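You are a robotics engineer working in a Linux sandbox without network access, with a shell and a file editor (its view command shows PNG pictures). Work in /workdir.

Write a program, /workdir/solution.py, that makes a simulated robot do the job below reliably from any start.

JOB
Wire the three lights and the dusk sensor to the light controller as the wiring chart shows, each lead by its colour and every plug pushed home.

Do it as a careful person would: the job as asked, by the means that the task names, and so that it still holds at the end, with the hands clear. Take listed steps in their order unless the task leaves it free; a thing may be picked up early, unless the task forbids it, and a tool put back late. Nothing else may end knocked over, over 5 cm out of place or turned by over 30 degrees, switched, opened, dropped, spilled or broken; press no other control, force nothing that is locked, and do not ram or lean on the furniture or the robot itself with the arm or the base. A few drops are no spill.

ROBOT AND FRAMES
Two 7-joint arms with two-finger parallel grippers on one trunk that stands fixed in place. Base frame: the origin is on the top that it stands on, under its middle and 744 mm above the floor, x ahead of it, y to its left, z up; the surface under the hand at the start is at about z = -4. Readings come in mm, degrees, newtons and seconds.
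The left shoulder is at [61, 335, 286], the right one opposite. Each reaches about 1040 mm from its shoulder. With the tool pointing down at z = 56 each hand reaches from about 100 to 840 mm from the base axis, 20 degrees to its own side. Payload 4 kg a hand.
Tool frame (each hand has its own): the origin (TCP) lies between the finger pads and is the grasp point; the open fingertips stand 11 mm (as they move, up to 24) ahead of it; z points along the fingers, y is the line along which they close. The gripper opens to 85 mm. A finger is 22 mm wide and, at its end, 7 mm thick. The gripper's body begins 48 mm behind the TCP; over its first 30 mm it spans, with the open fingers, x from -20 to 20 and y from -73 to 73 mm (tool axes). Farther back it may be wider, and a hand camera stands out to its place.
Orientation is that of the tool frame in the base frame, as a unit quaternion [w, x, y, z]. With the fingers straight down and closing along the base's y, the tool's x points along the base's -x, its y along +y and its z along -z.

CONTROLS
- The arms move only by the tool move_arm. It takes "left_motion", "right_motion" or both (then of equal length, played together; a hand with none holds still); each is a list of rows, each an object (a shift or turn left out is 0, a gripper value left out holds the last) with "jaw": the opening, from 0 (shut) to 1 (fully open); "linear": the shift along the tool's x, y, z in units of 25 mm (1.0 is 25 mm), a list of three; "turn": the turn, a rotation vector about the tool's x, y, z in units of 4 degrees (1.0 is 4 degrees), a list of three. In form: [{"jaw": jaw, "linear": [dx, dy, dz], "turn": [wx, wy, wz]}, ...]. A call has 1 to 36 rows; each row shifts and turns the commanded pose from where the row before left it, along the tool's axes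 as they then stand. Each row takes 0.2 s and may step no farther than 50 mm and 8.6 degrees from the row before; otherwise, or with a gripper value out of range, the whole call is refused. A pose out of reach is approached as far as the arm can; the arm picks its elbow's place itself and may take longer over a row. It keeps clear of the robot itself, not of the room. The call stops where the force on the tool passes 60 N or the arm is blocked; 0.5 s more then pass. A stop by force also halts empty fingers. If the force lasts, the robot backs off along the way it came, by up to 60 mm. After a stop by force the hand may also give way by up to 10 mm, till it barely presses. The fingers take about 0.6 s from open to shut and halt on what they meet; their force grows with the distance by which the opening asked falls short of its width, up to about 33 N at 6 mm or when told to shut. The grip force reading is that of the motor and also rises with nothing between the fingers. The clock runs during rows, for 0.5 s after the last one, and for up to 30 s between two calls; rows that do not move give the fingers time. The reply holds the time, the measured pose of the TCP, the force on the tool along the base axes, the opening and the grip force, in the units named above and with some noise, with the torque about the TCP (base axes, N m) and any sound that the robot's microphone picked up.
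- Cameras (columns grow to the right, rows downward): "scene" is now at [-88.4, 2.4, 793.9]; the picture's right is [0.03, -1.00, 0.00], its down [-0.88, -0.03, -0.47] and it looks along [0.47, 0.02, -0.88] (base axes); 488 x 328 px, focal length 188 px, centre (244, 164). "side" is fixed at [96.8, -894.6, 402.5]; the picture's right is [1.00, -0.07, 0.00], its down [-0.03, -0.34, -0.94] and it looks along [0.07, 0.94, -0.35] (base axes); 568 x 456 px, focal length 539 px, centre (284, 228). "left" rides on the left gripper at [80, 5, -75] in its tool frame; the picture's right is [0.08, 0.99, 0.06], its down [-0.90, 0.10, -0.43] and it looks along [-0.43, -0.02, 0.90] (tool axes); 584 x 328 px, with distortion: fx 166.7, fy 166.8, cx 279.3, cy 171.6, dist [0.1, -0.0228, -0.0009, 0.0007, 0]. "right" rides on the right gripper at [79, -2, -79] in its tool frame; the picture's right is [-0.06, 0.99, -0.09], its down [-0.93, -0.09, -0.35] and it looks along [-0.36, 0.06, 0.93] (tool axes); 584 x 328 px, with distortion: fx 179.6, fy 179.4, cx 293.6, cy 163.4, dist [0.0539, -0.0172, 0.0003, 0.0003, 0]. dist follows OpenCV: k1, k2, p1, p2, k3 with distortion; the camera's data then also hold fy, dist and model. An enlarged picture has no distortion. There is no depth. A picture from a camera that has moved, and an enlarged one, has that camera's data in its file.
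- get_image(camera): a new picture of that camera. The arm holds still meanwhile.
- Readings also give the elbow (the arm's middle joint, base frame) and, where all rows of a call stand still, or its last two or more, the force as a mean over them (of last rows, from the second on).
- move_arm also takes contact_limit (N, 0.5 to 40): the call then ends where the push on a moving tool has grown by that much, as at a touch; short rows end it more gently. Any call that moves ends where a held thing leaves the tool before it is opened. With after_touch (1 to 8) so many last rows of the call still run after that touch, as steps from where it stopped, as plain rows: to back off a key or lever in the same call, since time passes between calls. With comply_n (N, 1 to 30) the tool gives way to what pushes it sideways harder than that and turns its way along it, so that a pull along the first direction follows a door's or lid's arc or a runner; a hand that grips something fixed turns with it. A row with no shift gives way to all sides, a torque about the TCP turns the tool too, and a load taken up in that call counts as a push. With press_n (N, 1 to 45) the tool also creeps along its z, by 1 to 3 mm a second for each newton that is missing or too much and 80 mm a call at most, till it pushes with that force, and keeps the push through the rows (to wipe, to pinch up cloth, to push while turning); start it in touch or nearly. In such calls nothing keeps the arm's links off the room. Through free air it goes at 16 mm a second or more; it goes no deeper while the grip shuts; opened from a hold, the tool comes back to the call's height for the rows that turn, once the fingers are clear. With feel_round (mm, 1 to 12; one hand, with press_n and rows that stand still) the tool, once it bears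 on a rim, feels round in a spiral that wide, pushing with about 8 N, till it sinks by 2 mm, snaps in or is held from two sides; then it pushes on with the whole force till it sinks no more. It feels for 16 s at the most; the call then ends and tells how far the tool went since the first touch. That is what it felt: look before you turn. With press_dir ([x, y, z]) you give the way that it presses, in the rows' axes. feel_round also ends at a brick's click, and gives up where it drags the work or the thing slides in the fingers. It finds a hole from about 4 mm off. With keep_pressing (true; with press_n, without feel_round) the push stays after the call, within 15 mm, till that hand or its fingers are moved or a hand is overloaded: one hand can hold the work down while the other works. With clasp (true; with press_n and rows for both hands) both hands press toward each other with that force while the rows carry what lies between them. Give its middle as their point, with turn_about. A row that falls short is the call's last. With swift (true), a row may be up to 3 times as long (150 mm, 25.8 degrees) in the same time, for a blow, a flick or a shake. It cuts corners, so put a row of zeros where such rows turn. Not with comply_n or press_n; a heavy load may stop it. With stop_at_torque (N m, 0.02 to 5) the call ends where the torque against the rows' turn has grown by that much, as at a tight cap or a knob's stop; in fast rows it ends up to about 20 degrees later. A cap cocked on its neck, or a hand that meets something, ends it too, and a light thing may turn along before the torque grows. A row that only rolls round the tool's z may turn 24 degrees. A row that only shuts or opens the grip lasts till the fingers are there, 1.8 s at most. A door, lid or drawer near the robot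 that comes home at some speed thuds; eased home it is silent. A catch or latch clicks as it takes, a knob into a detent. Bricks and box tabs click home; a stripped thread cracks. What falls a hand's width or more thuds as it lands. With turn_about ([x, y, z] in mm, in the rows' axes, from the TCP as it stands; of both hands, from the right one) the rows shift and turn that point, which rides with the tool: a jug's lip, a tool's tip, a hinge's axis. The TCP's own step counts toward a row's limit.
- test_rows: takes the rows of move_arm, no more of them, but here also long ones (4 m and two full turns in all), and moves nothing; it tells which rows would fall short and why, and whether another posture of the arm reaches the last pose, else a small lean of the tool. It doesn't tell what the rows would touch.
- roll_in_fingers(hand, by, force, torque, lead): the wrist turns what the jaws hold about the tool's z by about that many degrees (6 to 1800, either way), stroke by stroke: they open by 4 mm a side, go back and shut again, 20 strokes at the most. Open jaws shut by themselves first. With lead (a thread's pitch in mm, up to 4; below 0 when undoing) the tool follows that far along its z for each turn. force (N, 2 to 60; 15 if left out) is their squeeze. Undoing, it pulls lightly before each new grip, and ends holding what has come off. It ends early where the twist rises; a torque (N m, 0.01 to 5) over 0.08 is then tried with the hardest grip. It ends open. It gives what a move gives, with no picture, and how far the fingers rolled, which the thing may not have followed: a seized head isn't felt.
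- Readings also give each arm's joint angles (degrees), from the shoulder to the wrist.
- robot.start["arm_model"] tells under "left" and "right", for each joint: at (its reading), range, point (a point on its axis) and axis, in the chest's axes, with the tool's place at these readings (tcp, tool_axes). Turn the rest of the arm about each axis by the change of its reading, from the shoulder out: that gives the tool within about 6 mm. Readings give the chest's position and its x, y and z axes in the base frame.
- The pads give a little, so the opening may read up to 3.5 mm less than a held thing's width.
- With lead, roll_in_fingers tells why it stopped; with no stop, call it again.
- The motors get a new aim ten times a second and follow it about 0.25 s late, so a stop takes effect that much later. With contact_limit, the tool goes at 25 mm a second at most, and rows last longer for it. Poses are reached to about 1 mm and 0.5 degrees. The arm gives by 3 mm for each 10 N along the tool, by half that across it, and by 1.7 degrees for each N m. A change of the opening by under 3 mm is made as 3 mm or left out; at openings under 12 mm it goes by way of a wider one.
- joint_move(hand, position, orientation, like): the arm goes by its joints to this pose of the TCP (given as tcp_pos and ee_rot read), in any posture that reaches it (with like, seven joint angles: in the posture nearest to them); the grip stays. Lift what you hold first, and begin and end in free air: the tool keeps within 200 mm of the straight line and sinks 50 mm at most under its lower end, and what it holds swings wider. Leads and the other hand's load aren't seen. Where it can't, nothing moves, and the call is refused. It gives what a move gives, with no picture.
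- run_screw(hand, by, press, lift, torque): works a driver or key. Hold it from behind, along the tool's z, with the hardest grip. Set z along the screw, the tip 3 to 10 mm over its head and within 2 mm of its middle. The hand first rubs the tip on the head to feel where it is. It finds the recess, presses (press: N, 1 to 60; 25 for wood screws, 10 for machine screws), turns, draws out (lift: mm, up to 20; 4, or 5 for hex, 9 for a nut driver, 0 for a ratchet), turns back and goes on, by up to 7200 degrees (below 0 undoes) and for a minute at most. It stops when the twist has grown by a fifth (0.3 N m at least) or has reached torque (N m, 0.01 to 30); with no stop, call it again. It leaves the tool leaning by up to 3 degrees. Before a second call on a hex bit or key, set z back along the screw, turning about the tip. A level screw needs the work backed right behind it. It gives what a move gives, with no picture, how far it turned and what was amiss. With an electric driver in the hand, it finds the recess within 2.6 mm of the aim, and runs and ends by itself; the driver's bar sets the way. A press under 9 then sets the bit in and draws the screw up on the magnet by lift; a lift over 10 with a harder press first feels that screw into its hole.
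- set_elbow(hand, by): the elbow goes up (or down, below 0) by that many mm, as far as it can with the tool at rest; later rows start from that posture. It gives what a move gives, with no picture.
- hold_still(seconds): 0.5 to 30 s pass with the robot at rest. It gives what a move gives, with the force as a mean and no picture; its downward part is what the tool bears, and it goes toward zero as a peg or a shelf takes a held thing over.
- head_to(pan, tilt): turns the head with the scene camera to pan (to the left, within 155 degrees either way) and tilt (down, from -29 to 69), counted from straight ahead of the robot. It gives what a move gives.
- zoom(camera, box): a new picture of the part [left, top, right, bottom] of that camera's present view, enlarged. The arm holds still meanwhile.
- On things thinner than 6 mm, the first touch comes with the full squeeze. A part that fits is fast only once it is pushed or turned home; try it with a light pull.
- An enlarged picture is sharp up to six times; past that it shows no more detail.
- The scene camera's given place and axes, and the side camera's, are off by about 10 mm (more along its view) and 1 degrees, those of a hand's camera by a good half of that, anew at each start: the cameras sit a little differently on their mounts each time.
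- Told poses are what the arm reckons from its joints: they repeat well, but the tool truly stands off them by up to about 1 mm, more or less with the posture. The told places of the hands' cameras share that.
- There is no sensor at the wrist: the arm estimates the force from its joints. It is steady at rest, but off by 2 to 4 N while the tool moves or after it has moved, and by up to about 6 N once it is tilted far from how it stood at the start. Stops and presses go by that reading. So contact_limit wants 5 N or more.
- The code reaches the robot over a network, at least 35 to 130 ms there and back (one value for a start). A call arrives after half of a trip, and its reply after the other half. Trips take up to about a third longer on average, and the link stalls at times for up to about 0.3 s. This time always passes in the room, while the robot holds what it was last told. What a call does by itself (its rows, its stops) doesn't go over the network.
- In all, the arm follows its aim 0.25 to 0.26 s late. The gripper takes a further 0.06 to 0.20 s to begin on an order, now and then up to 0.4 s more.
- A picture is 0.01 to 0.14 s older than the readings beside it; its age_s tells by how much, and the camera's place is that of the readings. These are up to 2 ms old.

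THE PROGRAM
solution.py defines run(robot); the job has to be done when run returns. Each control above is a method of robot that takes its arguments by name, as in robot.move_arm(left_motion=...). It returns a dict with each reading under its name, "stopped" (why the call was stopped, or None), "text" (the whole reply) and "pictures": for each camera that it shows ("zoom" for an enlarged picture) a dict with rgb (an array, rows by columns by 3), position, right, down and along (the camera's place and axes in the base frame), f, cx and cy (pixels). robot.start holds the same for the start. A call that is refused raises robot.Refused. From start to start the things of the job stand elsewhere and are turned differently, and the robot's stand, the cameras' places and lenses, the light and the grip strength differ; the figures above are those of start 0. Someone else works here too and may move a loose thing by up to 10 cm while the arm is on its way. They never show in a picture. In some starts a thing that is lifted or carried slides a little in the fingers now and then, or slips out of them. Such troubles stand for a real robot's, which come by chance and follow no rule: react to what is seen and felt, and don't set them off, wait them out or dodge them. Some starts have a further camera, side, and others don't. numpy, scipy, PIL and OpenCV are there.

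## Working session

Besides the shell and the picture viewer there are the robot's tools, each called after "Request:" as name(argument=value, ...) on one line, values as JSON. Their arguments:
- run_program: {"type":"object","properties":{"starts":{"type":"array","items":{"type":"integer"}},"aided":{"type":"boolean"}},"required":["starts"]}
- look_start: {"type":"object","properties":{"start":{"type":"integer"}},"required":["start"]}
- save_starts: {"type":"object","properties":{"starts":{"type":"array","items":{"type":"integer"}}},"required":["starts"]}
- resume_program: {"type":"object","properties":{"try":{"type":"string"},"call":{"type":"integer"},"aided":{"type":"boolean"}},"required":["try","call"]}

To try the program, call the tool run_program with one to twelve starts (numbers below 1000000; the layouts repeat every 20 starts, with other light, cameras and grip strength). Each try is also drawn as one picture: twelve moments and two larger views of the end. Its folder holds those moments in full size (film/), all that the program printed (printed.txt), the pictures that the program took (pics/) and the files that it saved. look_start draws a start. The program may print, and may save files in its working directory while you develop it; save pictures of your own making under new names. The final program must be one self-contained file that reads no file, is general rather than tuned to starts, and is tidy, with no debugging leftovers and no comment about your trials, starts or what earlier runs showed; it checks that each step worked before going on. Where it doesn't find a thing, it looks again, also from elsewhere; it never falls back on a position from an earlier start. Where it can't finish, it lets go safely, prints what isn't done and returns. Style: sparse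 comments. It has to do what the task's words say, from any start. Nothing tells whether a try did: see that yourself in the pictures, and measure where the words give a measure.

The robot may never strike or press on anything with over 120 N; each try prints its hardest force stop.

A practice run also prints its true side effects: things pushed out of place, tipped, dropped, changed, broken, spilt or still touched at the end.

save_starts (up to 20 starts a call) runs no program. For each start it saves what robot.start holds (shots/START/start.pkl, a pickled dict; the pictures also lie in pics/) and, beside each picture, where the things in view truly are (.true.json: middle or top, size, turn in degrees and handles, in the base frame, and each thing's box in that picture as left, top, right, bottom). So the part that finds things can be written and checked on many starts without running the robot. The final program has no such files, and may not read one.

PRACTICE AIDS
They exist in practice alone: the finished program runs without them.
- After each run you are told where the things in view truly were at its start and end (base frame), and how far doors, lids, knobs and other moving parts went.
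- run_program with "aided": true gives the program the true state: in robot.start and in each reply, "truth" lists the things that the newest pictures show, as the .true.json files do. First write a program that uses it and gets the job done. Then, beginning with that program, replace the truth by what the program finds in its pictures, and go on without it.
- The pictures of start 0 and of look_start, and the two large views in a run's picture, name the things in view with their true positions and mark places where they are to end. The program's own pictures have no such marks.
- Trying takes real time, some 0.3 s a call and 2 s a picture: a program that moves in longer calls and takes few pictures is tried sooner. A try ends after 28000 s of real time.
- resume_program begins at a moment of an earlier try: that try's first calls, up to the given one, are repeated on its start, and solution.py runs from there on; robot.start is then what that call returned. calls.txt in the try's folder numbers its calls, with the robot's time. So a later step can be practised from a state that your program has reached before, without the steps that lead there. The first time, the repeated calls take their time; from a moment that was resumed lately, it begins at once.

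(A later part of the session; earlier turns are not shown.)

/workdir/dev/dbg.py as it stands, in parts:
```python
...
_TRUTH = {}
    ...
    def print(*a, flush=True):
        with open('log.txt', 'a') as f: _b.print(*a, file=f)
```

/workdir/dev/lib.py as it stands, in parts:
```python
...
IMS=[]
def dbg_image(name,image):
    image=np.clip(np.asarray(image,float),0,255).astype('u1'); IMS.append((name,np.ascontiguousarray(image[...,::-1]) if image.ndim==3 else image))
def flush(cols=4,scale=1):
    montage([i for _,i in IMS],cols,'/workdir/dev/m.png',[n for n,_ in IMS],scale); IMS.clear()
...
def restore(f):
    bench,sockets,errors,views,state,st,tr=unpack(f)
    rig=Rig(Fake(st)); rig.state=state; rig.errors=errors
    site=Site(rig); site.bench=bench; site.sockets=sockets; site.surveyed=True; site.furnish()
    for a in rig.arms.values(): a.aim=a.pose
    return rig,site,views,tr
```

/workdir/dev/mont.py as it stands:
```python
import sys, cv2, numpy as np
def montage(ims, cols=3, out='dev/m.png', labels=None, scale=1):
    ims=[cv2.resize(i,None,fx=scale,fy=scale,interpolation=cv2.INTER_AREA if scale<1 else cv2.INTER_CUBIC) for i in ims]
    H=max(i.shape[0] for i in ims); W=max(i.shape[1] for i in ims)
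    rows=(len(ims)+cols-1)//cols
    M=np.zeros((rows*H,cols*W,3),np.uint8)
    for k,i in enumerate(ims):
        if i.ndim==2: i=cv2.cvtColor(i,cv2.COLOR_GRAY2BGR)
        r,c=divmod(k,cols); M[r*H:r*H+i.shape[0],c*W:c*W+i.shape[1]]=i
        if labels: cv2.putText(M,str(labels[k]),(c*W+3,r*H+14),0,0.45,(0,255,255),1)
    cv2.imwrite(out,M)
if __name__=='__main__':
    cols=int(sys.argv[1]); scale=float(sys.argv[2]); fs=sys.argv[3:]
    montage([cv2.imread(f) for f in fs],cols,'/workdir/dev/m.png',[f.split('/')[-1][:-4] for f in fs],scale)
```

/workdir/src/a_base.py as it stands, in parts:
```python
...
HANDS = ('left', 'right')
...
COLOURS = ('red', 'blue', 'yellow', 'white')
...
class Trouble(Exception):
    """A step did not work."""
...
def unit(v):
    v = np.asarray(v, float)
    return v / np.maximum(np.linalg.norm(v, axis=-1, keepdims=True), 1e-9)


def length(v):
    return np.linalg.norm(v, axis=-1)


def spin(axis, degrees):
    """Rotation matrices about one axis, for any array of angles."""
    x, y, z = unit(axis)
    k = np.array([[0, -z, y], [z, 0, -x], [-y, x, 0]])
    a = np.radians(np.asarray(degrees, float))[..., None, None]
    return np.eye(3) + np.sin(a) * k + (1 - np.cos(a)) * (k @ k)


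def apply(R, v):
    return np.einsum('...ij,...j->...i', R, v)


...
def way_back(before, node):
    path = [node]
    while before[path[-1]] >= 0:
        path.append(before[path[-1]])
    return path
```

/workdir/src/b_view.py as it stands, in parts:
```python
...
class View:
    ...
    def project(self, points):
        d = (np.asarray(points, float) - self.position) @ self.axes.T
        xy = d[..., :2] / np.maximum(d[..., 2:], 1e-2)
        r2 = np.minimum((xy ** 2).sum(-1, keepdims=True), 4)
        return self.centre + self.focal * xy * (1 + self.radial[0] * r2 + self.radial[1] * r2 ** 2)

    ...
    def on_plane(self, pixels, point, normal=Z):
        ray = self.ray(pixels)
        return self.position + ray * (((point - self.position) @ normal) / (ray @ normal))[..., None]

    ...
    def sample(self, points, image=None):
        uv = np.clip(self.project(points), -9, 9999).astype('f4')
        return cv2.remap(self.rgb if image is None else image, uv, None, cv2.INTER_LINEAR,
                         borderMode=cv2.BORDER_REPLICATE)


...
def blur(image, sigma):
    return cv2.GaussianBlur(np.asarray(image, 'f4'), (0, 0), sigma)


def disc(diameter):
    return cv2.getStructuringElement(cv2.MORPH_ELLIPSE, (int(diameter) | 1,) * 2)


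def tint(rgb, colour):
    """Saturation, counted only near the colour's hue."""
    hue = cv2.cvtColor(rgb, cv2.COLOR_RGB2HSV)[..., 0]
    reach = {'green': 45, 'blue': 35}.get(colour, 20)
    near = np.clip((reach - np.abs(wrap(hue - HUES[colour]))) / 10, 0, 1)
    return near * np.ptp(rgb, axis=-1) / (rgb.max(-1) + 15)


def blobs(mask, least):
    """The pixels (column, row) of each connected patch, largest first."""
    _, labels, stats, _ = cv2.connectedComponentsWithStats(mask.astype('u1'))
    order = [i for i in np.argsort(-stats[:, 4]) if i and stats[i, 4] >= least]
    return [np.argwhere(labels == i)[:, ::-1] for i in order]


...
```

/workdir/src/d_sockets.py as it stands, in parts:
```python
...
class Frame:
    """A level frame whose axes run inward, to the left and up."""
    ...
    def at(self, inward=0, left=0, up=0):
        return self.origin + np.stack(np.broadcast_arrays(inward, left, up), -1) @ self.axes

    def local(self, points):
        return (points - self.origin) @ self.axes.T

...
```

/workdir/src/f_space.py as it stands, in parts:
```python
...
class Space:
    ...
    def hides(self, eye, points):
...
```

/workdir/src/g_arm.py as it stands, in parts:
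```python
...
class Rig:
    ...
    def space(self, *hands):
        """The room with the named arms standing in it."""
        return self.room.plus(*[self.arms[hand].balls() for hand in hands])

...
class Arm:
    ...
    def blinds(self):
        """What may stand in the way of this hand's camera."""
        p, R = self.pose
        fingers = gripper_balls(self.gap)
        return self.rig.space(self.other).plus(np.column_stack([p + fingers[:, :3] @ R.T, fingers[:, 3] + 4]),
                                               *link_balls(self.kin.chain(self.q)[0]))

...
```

View /workdir/dev/m.png

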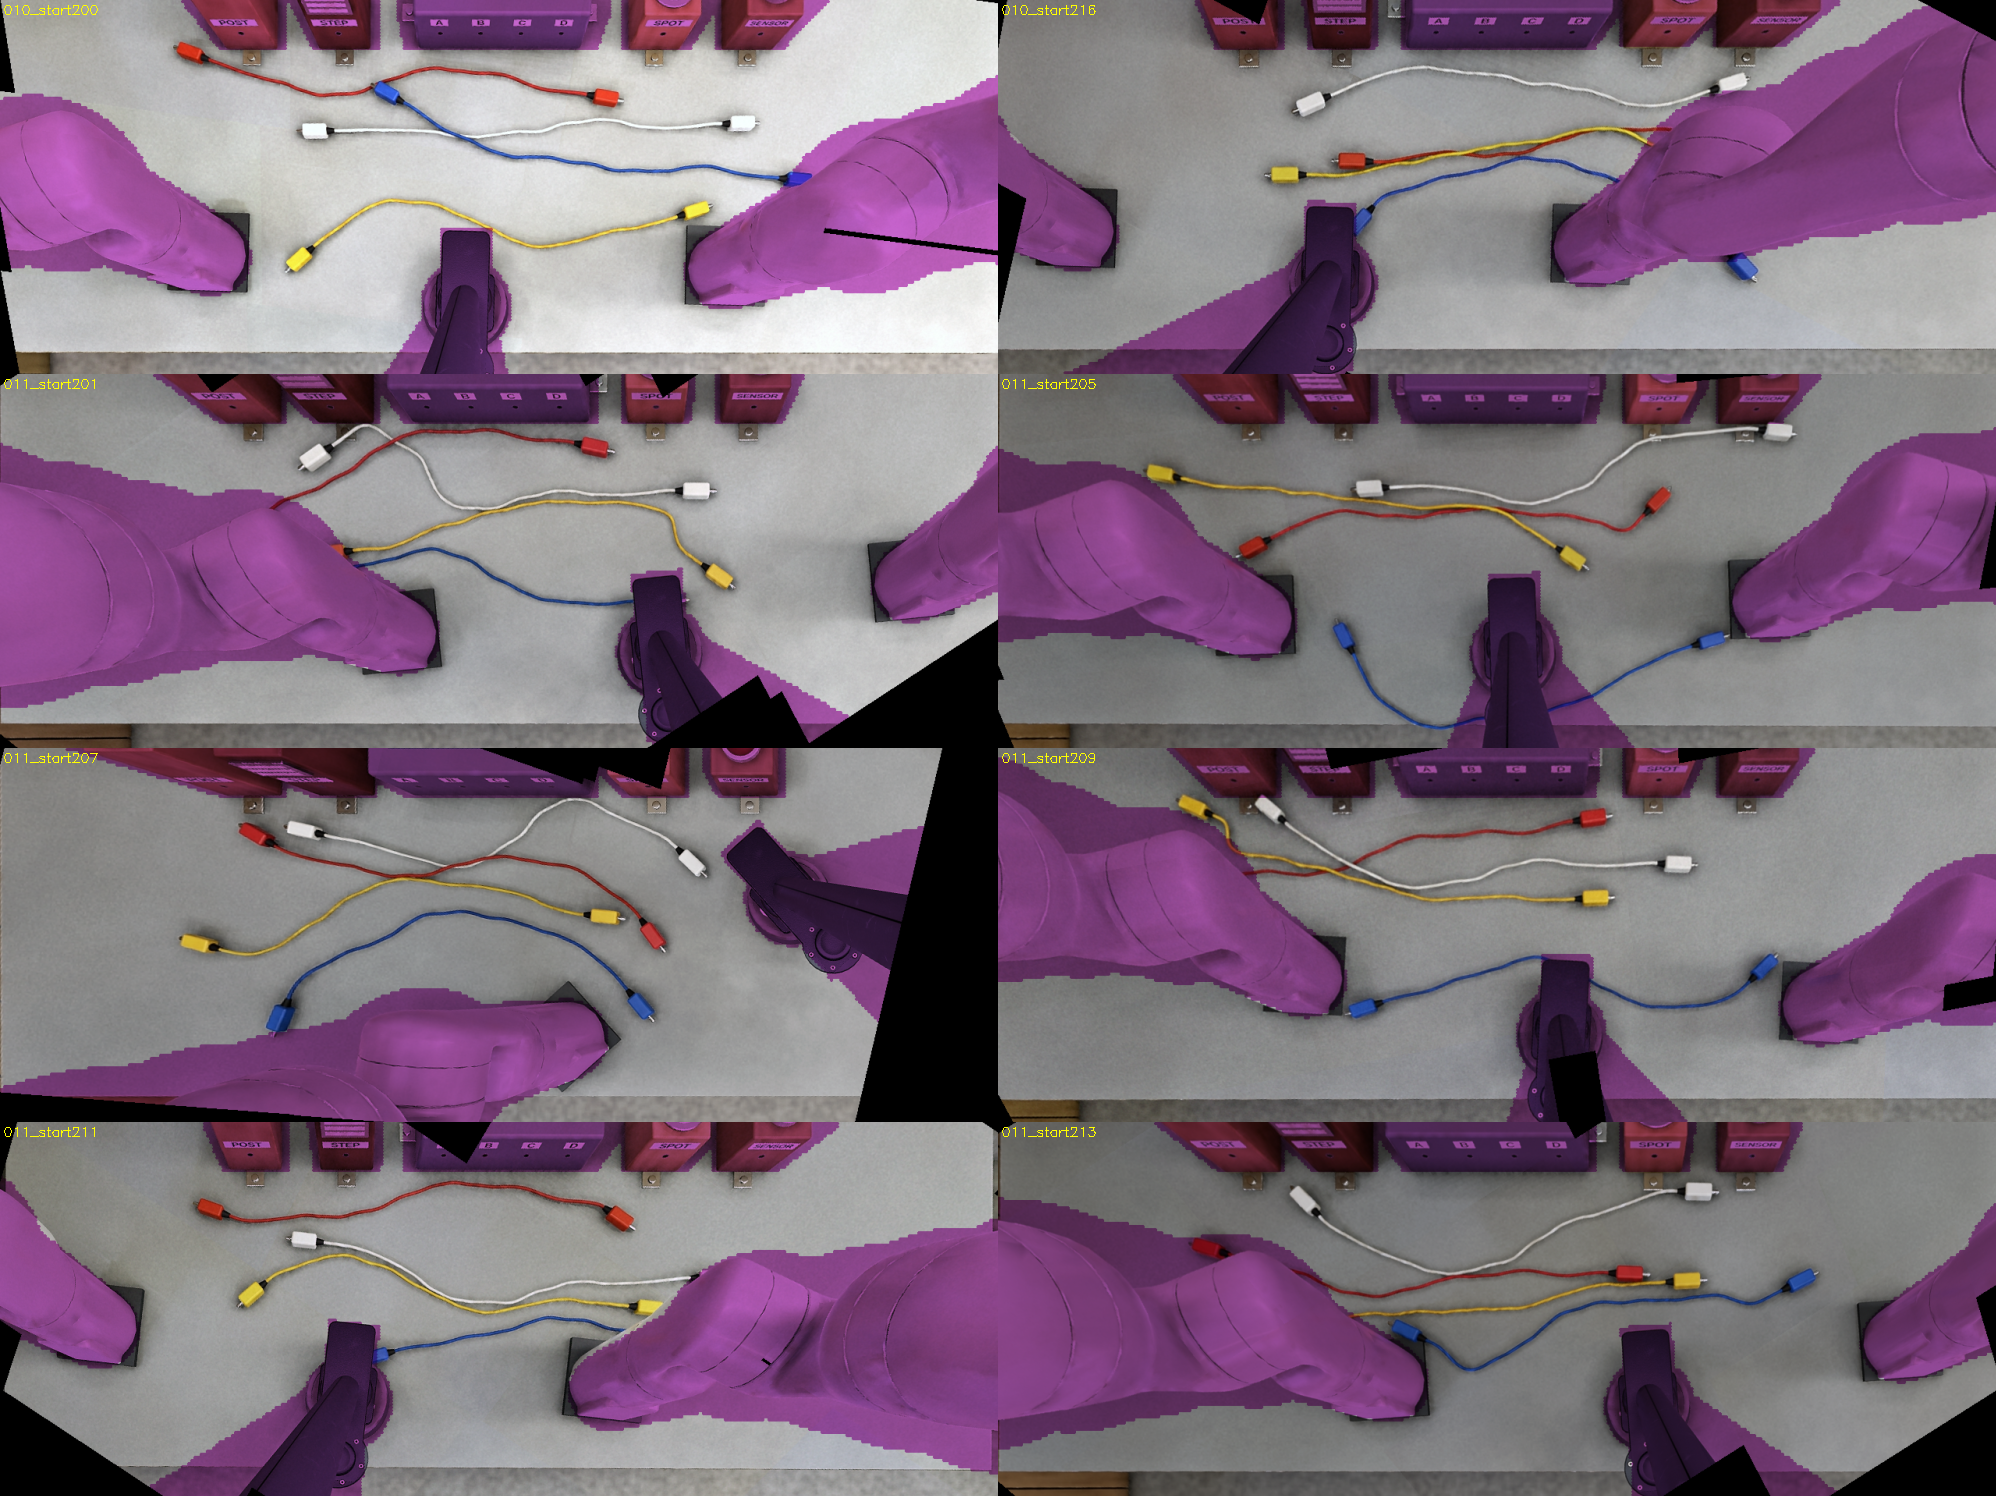

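```bash
cd /workdir && cat > src/e_leads.py <<'EOF'
# ---------------------------------------------------------------- plugs and cords

@dataclass
class Plug:
    """A plug's body, twice as long as wide; the columns of turn are the pin's direction, left and up."""
    colour: str
    middle: np.ndarray
    turn: np.ndarray
    width: float
    score: float = 0

    @property
    def pose(self):
        return self.middle, self.turn

    @property
    def pin(self):
        return self.turn[:, 0]

    @property
    def tail(self):
        return self.middle - 1.7 * self.width * self.pin


def body_outline(eyes):
    """Points, normals and weights along the body's outline, in plug widths, for eyes in the plug's frame."""
    rounding = 0.16
    half = np.array([1, 0.5, 0.5]) - rounding
    sides = np.array([s for s in itertools.product((-1, 0, 1), repeat=3) if s.count(0) == 1]).repeat(4, 0)
    edges = (sides == 0) * half
    points = sides * half + edges * np.tile([-0.9, -0.3, 0.3, 0.9], 12)[:, None]
    across = np.cross(edges, unit(points - eyes[:, None]))
    normals = unit(across) * np.sign((across * points).sum(-1, keepdims=True))
    weights = ((sides * eyes[:, None] > half).sum(-1) == 1) * np.sqrt(length(across))
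    return points + rounding * normals, normals, weights


def boot_outline(eyes):
    """The same for the black boot behind the body."""
    side = unit(np.cross(X, eyes))
    frames = np.stack([np.broadcast_to(X, side.shape), side, np.cross(side, X)], 1)
    flank = [(x, s * r, 0, 0, s, 0) for x, r in [(-1.12, 0.3), (-1.3, 0.27), (-1.48, 0.23)] for s in (-1, 1)]
    collar = [(-1, 0.325 * y, 0.325 * z, 0.7, 0.7 * y, 0.7 * z) for y, z in [(-0.6, 0.8), (0, 1), (0.6, 0.8)]]
    table = np.array(flank + collar + [(-1.6, 0, 0.14, -1.3, 0, 0)] * 2)
    return table[:, :3] @ frames, table[:, 3:] @ frames, np.ones((len(eyes), len(table)))


def likeness(rgb, colour):
    """Grows by about one across a clear edge into a thing of that colour."""
    if colour == 'black':
        return -2.5 * np.log(rgb.max(-1) + 15)
    if colour == 'white':
        return 7 * np.log(rgb.min(-1) + 15)
    return 4 * tint(rgb, colour)


def outline_scores(view, colour, middles, turns, widths, reach):
    """How clearly the picture shows a plug's edges in each of many poses, from 0 to 1."""
    back = np.swapaxes(turns, 1, 2)
    eyes = apply(back, view.position - middles) / widths[:, None]
    scores = 0
    for outline, shade, share in [(body_outline, colour, 0.65), (boot_outline, 'black', 0.35)]:
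        points, normals, weights = outline(eyes)
        inside, outside = (likeness(view.sample(middles[:, None] + (points * widths[:, None, None] + step * normals) @ back), shade)
                           for step in (-reach, reach))
        contrast = np.maximum(np.tanh(inside - outside), -0.2)
        scores = scores + share * (contrast * weights).sum(1) / weights.sum(1)
    return scores


def fit_plug(views, guess, doubt, reaches=(2.5, 1.5, 0.8)):
    """Fits a plug's outline; doubt is given for its shifts, its turns and its width."""
    random, doubt = np.random.default_rng(0), np.array(doubt) + 1e-6

    def plugs(x):
        return (guess.middle + x[:, :3] @ guess.turn.T, guess.turn @ Rotation.from_rotvec(x[:, 3:6], degrees=True).as_matrix(),
                guess.width + x[:, 6])

    def scores(x, reach):
        return np.mean([outline_scores(view, guess.colour, *plugs(x * doubt), reach) for view in views], 0)

    x = random.normal(0, 1, (400, 7))
    for reach in np.repeat(reaches, 3):
        best = x[np.argsort(0.01 * (x * x).sum(1) - scores(x, reach))[:25]]
        x = random.multivariate_normal(best.mean(0), 1.3 * np.cov(best.T) + 0.002 * np.eye(7), 200)
    x = best.mean(0, keepdims=True)
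    return Plug(guess.colour, *[part[0] for part in plugs(x * doubt)], scores(x, 1.5)[0])


class TableMap:
    """Part of the table as if seen from straight above, a millimetre to the pixel."""

    def __init__(self, frame, ahead, behind, aside):
        self.frame = Frame(frame.at(ahead, aside, 6), frame.inward)
        self.rgb = np.zeros((ahead + behind, 2 * aside, 3), 'f4')
        self.source = np.full(self.rgb.shape[:2], -1)
        self.views = []

    def place(self, pixels):
        return self.frame.at(-pixels[..., 1], -pixels[..., 0])

    def pixel(self, points):
        return np.clip(-self.frame.local(points)[..., 1::-1], 0, np.array(self.source.shape[::-1]) - 1).round().astype(int)

    def read(self, image, points):
        pixels = self.pixel(points)
        return image[pixels[..., 1], pixels[..., 0]]

    def points(self, step):
        rows, columns = self.source.shape
        return self.place(np.moveaxis(np.mgrid[step // 2:rows:step, step // 2:columns:step][::-1], 0, -1))

    def add(self, views, blinds):
        """Fills unseen parts from enlarged pictures that were all taken from one place."""
        size = self.source.shape[::-1]
        hidden = blinds.hides(views[0].position, self.points(5))
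        hidden = cv2.resize(hidden.astype('f4'), size) > 0.2
        for view in views:
            lens = np.array([[view.focal[0], 0, view.centre[0]], [0, view.focal[1], view.centre[1]], Z])
            warp = lens @ view.axes @ np.column_stack([-self.frame.left, -self.frame.inward, self.frame.origin - view.position])
            flat = cv2.warpPerspective(np.dstack([view.rgb, np.ones(view.rgb.shape[:2], 'f4')]), warp, size,
                                       flags=cv2.INTER_LINEAR | cv2.WARP_INVERSE_MAP)
            ahead = np.add.outer(warp[2, 1] * np.arange(size[1]), warp[2, 0] * np.arange(size[0])) + warp[2, 2] > 0
            fresh = (flat[..., 3] > 0.99) & ahead & ~hidden & (self.source < 0)
            self.rgb[fresh], self.source[fresh] = flat[fresh, :3], len(self.views)
            self.views.append(view)
        self.seen = self.source >= 0
        if not self.seen.any():
            raise Trouble('the table is not in view')
        nearest = ndimage.distance_transform_edt(~self.seen, return_distances=False, return_indices=True)
        self.rgb = self.rgb[tuple(nearest)]
        self.cords = {colour: self.cord_mask(colour) & self.seen for colour in COLOURS}

    def cord_mask(self, colour):
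        if colour != 'white':
            return tint(blur(self.rgb, 0.7), colour) > 0.38
        pale = blur(self.rgb.min(-1), 0.9)
        table = cv2.resize(cv2.medianBlur(np.minimum(pale, 255).astype('u1')[::3, ::3], 21), pale.shape[::-1])
        return (pale > 1.09 * cv2.morphologyEx(pale, cv2.MORPH_OPEN, disc(11))) & (pale > table + 0.16 * (225. - table))

    def plugs(self, width):
        """The loose plugs, found by their black boots."""
        light = blur(self.rgb.max(-1), 1.5)
        shade = light / cv2.morphologyEx(light, cv2.MORPH_CLOSE, np.ones((19, 19)))
        spots = np.argwhere((shade == cv2.erode(shade, np.ones((13, 13)))) & (shade < 0.5) & self.seen)
        found = []
        for row, column in sorted(spots, key=lambda spot: shade[tuple(spot)])[:30]:
            boot, eye = self.place(np.array([column, row])), self.views[self.source[row, column]].position
            view = min(self.views, key=lambda v: length(v.position - eye) + np.abs(v.project(boot) / v.size - 0.5).max())
            boot = view.on_plane(view.project(boot), boot + 2.5 * Z)
            turns = spin(Z, np.arange(0, 720, 10))
            middles = boot + turns[:, :, 0] * np.repeat([1.25, 1.45], 36)[:, None] * width
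            scores = np.array([outline_scores(view, colour, middles, turns, np.full(72, width), 3) for colour in COLOURS])
            shade_of, k = np.unravel_index(scores.argmax(), scores.shape)
            if scores.max() > 0.42:
                found.append(fit_plug([view], Plug(COLOURS[shade_of], middles[k], turns[k], width), (2, 2, 0, 0, 0, 6, 0.6), (2.2, 1.3)))
        plugs = []
        dbg_found(found)
        for plug in sorted(found, key=lambda plug: -plug.score):
            if plug.score > 0.55 and all(length(plug.middle - other.middle) > 12 for other in plugs):
                plugs.append(plug)
        return plugs

    def trace(self, colour, start=None, end=None):
        """The likeliest run of a cord; an end that is not given is where it was last seen."""
        cell = 3
        on = cv2.dilate(self.cords[colour].astype('u1'), disc(3))[::cell, ::cell] > 0
        unseen = ~self.seen[::cell, ::cell]
        if on.sum() < 20:
            raise Trouble(f'the {colour} cord is not in view')
        if start is None:
            start = self.trace(colour, self.place(cell * blobs(on, 1)[0][0]))[-1]
        toll, worth = (np.select([on, unseen], values[:2], values[2]).ravel() for values in [(1, 5, 30), (1, -0.4, -3)])
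        index = np.arange(on.size).reshape(on.shape)
        a = np.tile(index[:-1, 1:-1].ravel(), 4)
        b = a + np.repeat([1, on.shape[1], on.shape[1] - 1, on.shape[1] + 1], len(a) // 4)
        graph = coo_matrix(((toll[a] + toll[b]) * np.repeat([1, 1.41], len(a) // 2), (a, b)), (on.size,) * 2)
        first = index[tuple(self.pixel(start)[::-1] // cell)]
        before = dijkstra(graph, directed=False, indices=first, return_predecessors=True)[1]
        if end is None:
            jump, worth = np.where(before < 0, first, before), np.where(before < 0, 0, worth)
            for _ in range(10):
                worth, jump = worth + worth[jump], jump[jump]
        last = worth.argmax() if end is None else index[tuple(self.pixel(end)[::-1] // cell)]
        cells = np.column_stack(np.unravel_index(way_back(before, last)[::-1], on.shape))
        return self.place(ndimage.gaussian_filter1d(cell * cells[:, ::-1].astype(float), 2, axis=0, mode='nearest'))
EOF
cat >> dev/dbg.py <<'EOF'
def dbg_found(found):
    _TRUTH['found'] = found
def dbg_map(m, plugs=(), routes=(), name='map'):
    im = np.ascontiguousarray(np.clip(m.rgb, 0, 255).astype('u1'))
    im[~m.seen] = (70, 40, 70)
    im[m.cords['white']] = (160, 255, 255)
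    for r in routes: cv2.polylines(im, [m.pixel(r).astype('i4')], False, (0, 120, 0), 1)
    for p in plugs:
        c = p.middle + np.array([[1, .5, 0], [1.6, 0, 0], [1, -.5, 0], [-1, -.5, 0], [-1, .5, 0]]) * p.width @ p.turn.T
        cv2.polylines(im, [m.pixel(c).astype('i4')], True, (255, 0, 255), 1)
        cv2.putText(im, f'{p.colour[0]}{p.score:.2f}', tuple((m.pixel(p.middle) + [-15, 28]).tolist()), 0, 0.5, (0, 0, 0), 1)
    dbg_image(name, im)
EOF
cat > dev/t5.py <<'EOF'
exec(open('/workdir/dev/lib.py').read())
for f in sorted(glob.glob('/workdir/runs/01[01]*/*site.pkl')):
    rig,site,views,tr=restore(f); b=site.bench
    T=[t for t in tr if 'plug' in t['name']]; z=np.median([t['centre'][2]-t['size'][0]/2 for t in T]); b.origin[2]=z
    t0=time.time(); m=TableMap(b,40,400,630); m.add(views,rig.space(*HANDS)); t1=time.time()
    P=m.plugs(16.3); t2=time.time()
    R=[]
    for c in COLOURS:
        ps=[p.tail for p in P if p.colour==c]
        R.append(m.trace(c,*ps[:2]))
    out=[]
    for p in _TRUTH['found']:
        d=min([length((p.middle-t['centre'])[:2]) for t in T if t['name'].startswith(p.colour)]+[999]); out.append(f'{p.colour[0]}{p.score:.2f}/{d:.0f}')
    print(f[14:26],' '.join(out),'w',T[0]['size'][0],np.median([p.width for p in P]).round(1),'t',np.round([t1-t0,t2-t1,time.time()-t2],1),[int(length(np.diff(r,axis=0)).sum()) for r in R])
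    dbg_map(m,P,R,f[14:26])
IMS[:]=[IMS[i] for i in (0,1,2,3,4,5,9,10)]
flush(2,0.78)
EOF
python3 dev/t5.py
```

```text
010_start200 w0.90/1 y0.90/2 r0.99/1 y0.99/0 b0.98/0 w1.00/1 r0.95/1 y0.51/363 b0.78/1 w0.45/126 w 15.0 15.6 t [0.5 0.6 0.1] [490, 498, 489, 494]
010_start216 b0.83/2 y0.97/1 w1.00/1 r0.98/1 w0.39/117 w0.87/1 r0.81/1 w 17.0 16.7 t [0.4 0.4 0.1] [265, 316, 438, 495]
011_start201 w1.00/0 y0.99/0 w1.00/0 r0.99/0 w0.87/1 r0.81/0 w 17.0 16.4 t [0.5 0.4 0.1] [385, 355, 487, 487]
011_start205 y0.91/1 w1.00/1 r0.99/0 y0.97/1 w0.95/1 r0.97/1 b0.98/1 b0.98/1 y0.36/243 w0.74/1 w0.47/63 w 16.0 16.1 t [0.4 0.6 0.1] [487, 495, 487, 494]
011_start207 y0.98/1 b0.97/2 w1.00/1 b0.99/1 r0.99/1 y0.91/2 w0.99/2 r0.93/1 r0.81/1 w 17.0 16.4 t [0.5 0.6 0.1] [491, 488, 489, 488]
011_start209 w0.98/1 y0.92/2 w1.00/1 y0.98/1 r0.98/1 b0.97/2 b0.98/0 w0.46/237 y0.43/418 w0.68/138 w0.52/149 y0.34/226 w0.42/64 w0.44/300 w0.49/7 w0.55/110 w 16.0 16.3 t [0.4 0.9 0.1] [412, 495, 487, 493]
011_start211 w1.00/3 y0.80/10 r0.99/9 y0.84/3 r0.98/2 b0.72/6 y0.83/4 w 16.0 15.9 t [0.4 0.4 0.1] [486, 298, 482, 491]
011_start213 w1.00/1 w0.98/0 y0.98/1 r0.97/1 b0.98/0 r0.74/1 w0.37/447 w 17.0 16.5 t [0.4 0.4 0.1] [367, 541, 393, 492]
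011_start214 w0.96/3 b0.99/0 w0.90/1 y0.99/1 b0.96/0 r0.98/1 y0.92/1 r0.93/1 w0.46/151 w 17.0 16.6 t [0.4 0.5 0.1] [491, 491, 488, 495]
011_start217 y0.93/1 y0.96/1 b0.98/0 w0.99/1 r0.99/0 w0.47/283 w0.60/220 w0.84/1 w 16.0 15.8 t [0.4 0.4 0.1] [486, 476, 492, 326]
011_start218 w0.93/1 b0.99/3 w0.98/4 y0.92/2 b0.98/1 r0.98/2 y0.98/3 w0.33/454 w0.42/253 w0.42/454 y0.39/111 y0.36/125 y0.41/222 w0.53/149 w0.53/172 w0.55/158 w0.57/142 w0.58/160 w0.45/249 w 16.0 15.9 t [0.5 1.1 0.1] [474, 494, 487, 490]
```

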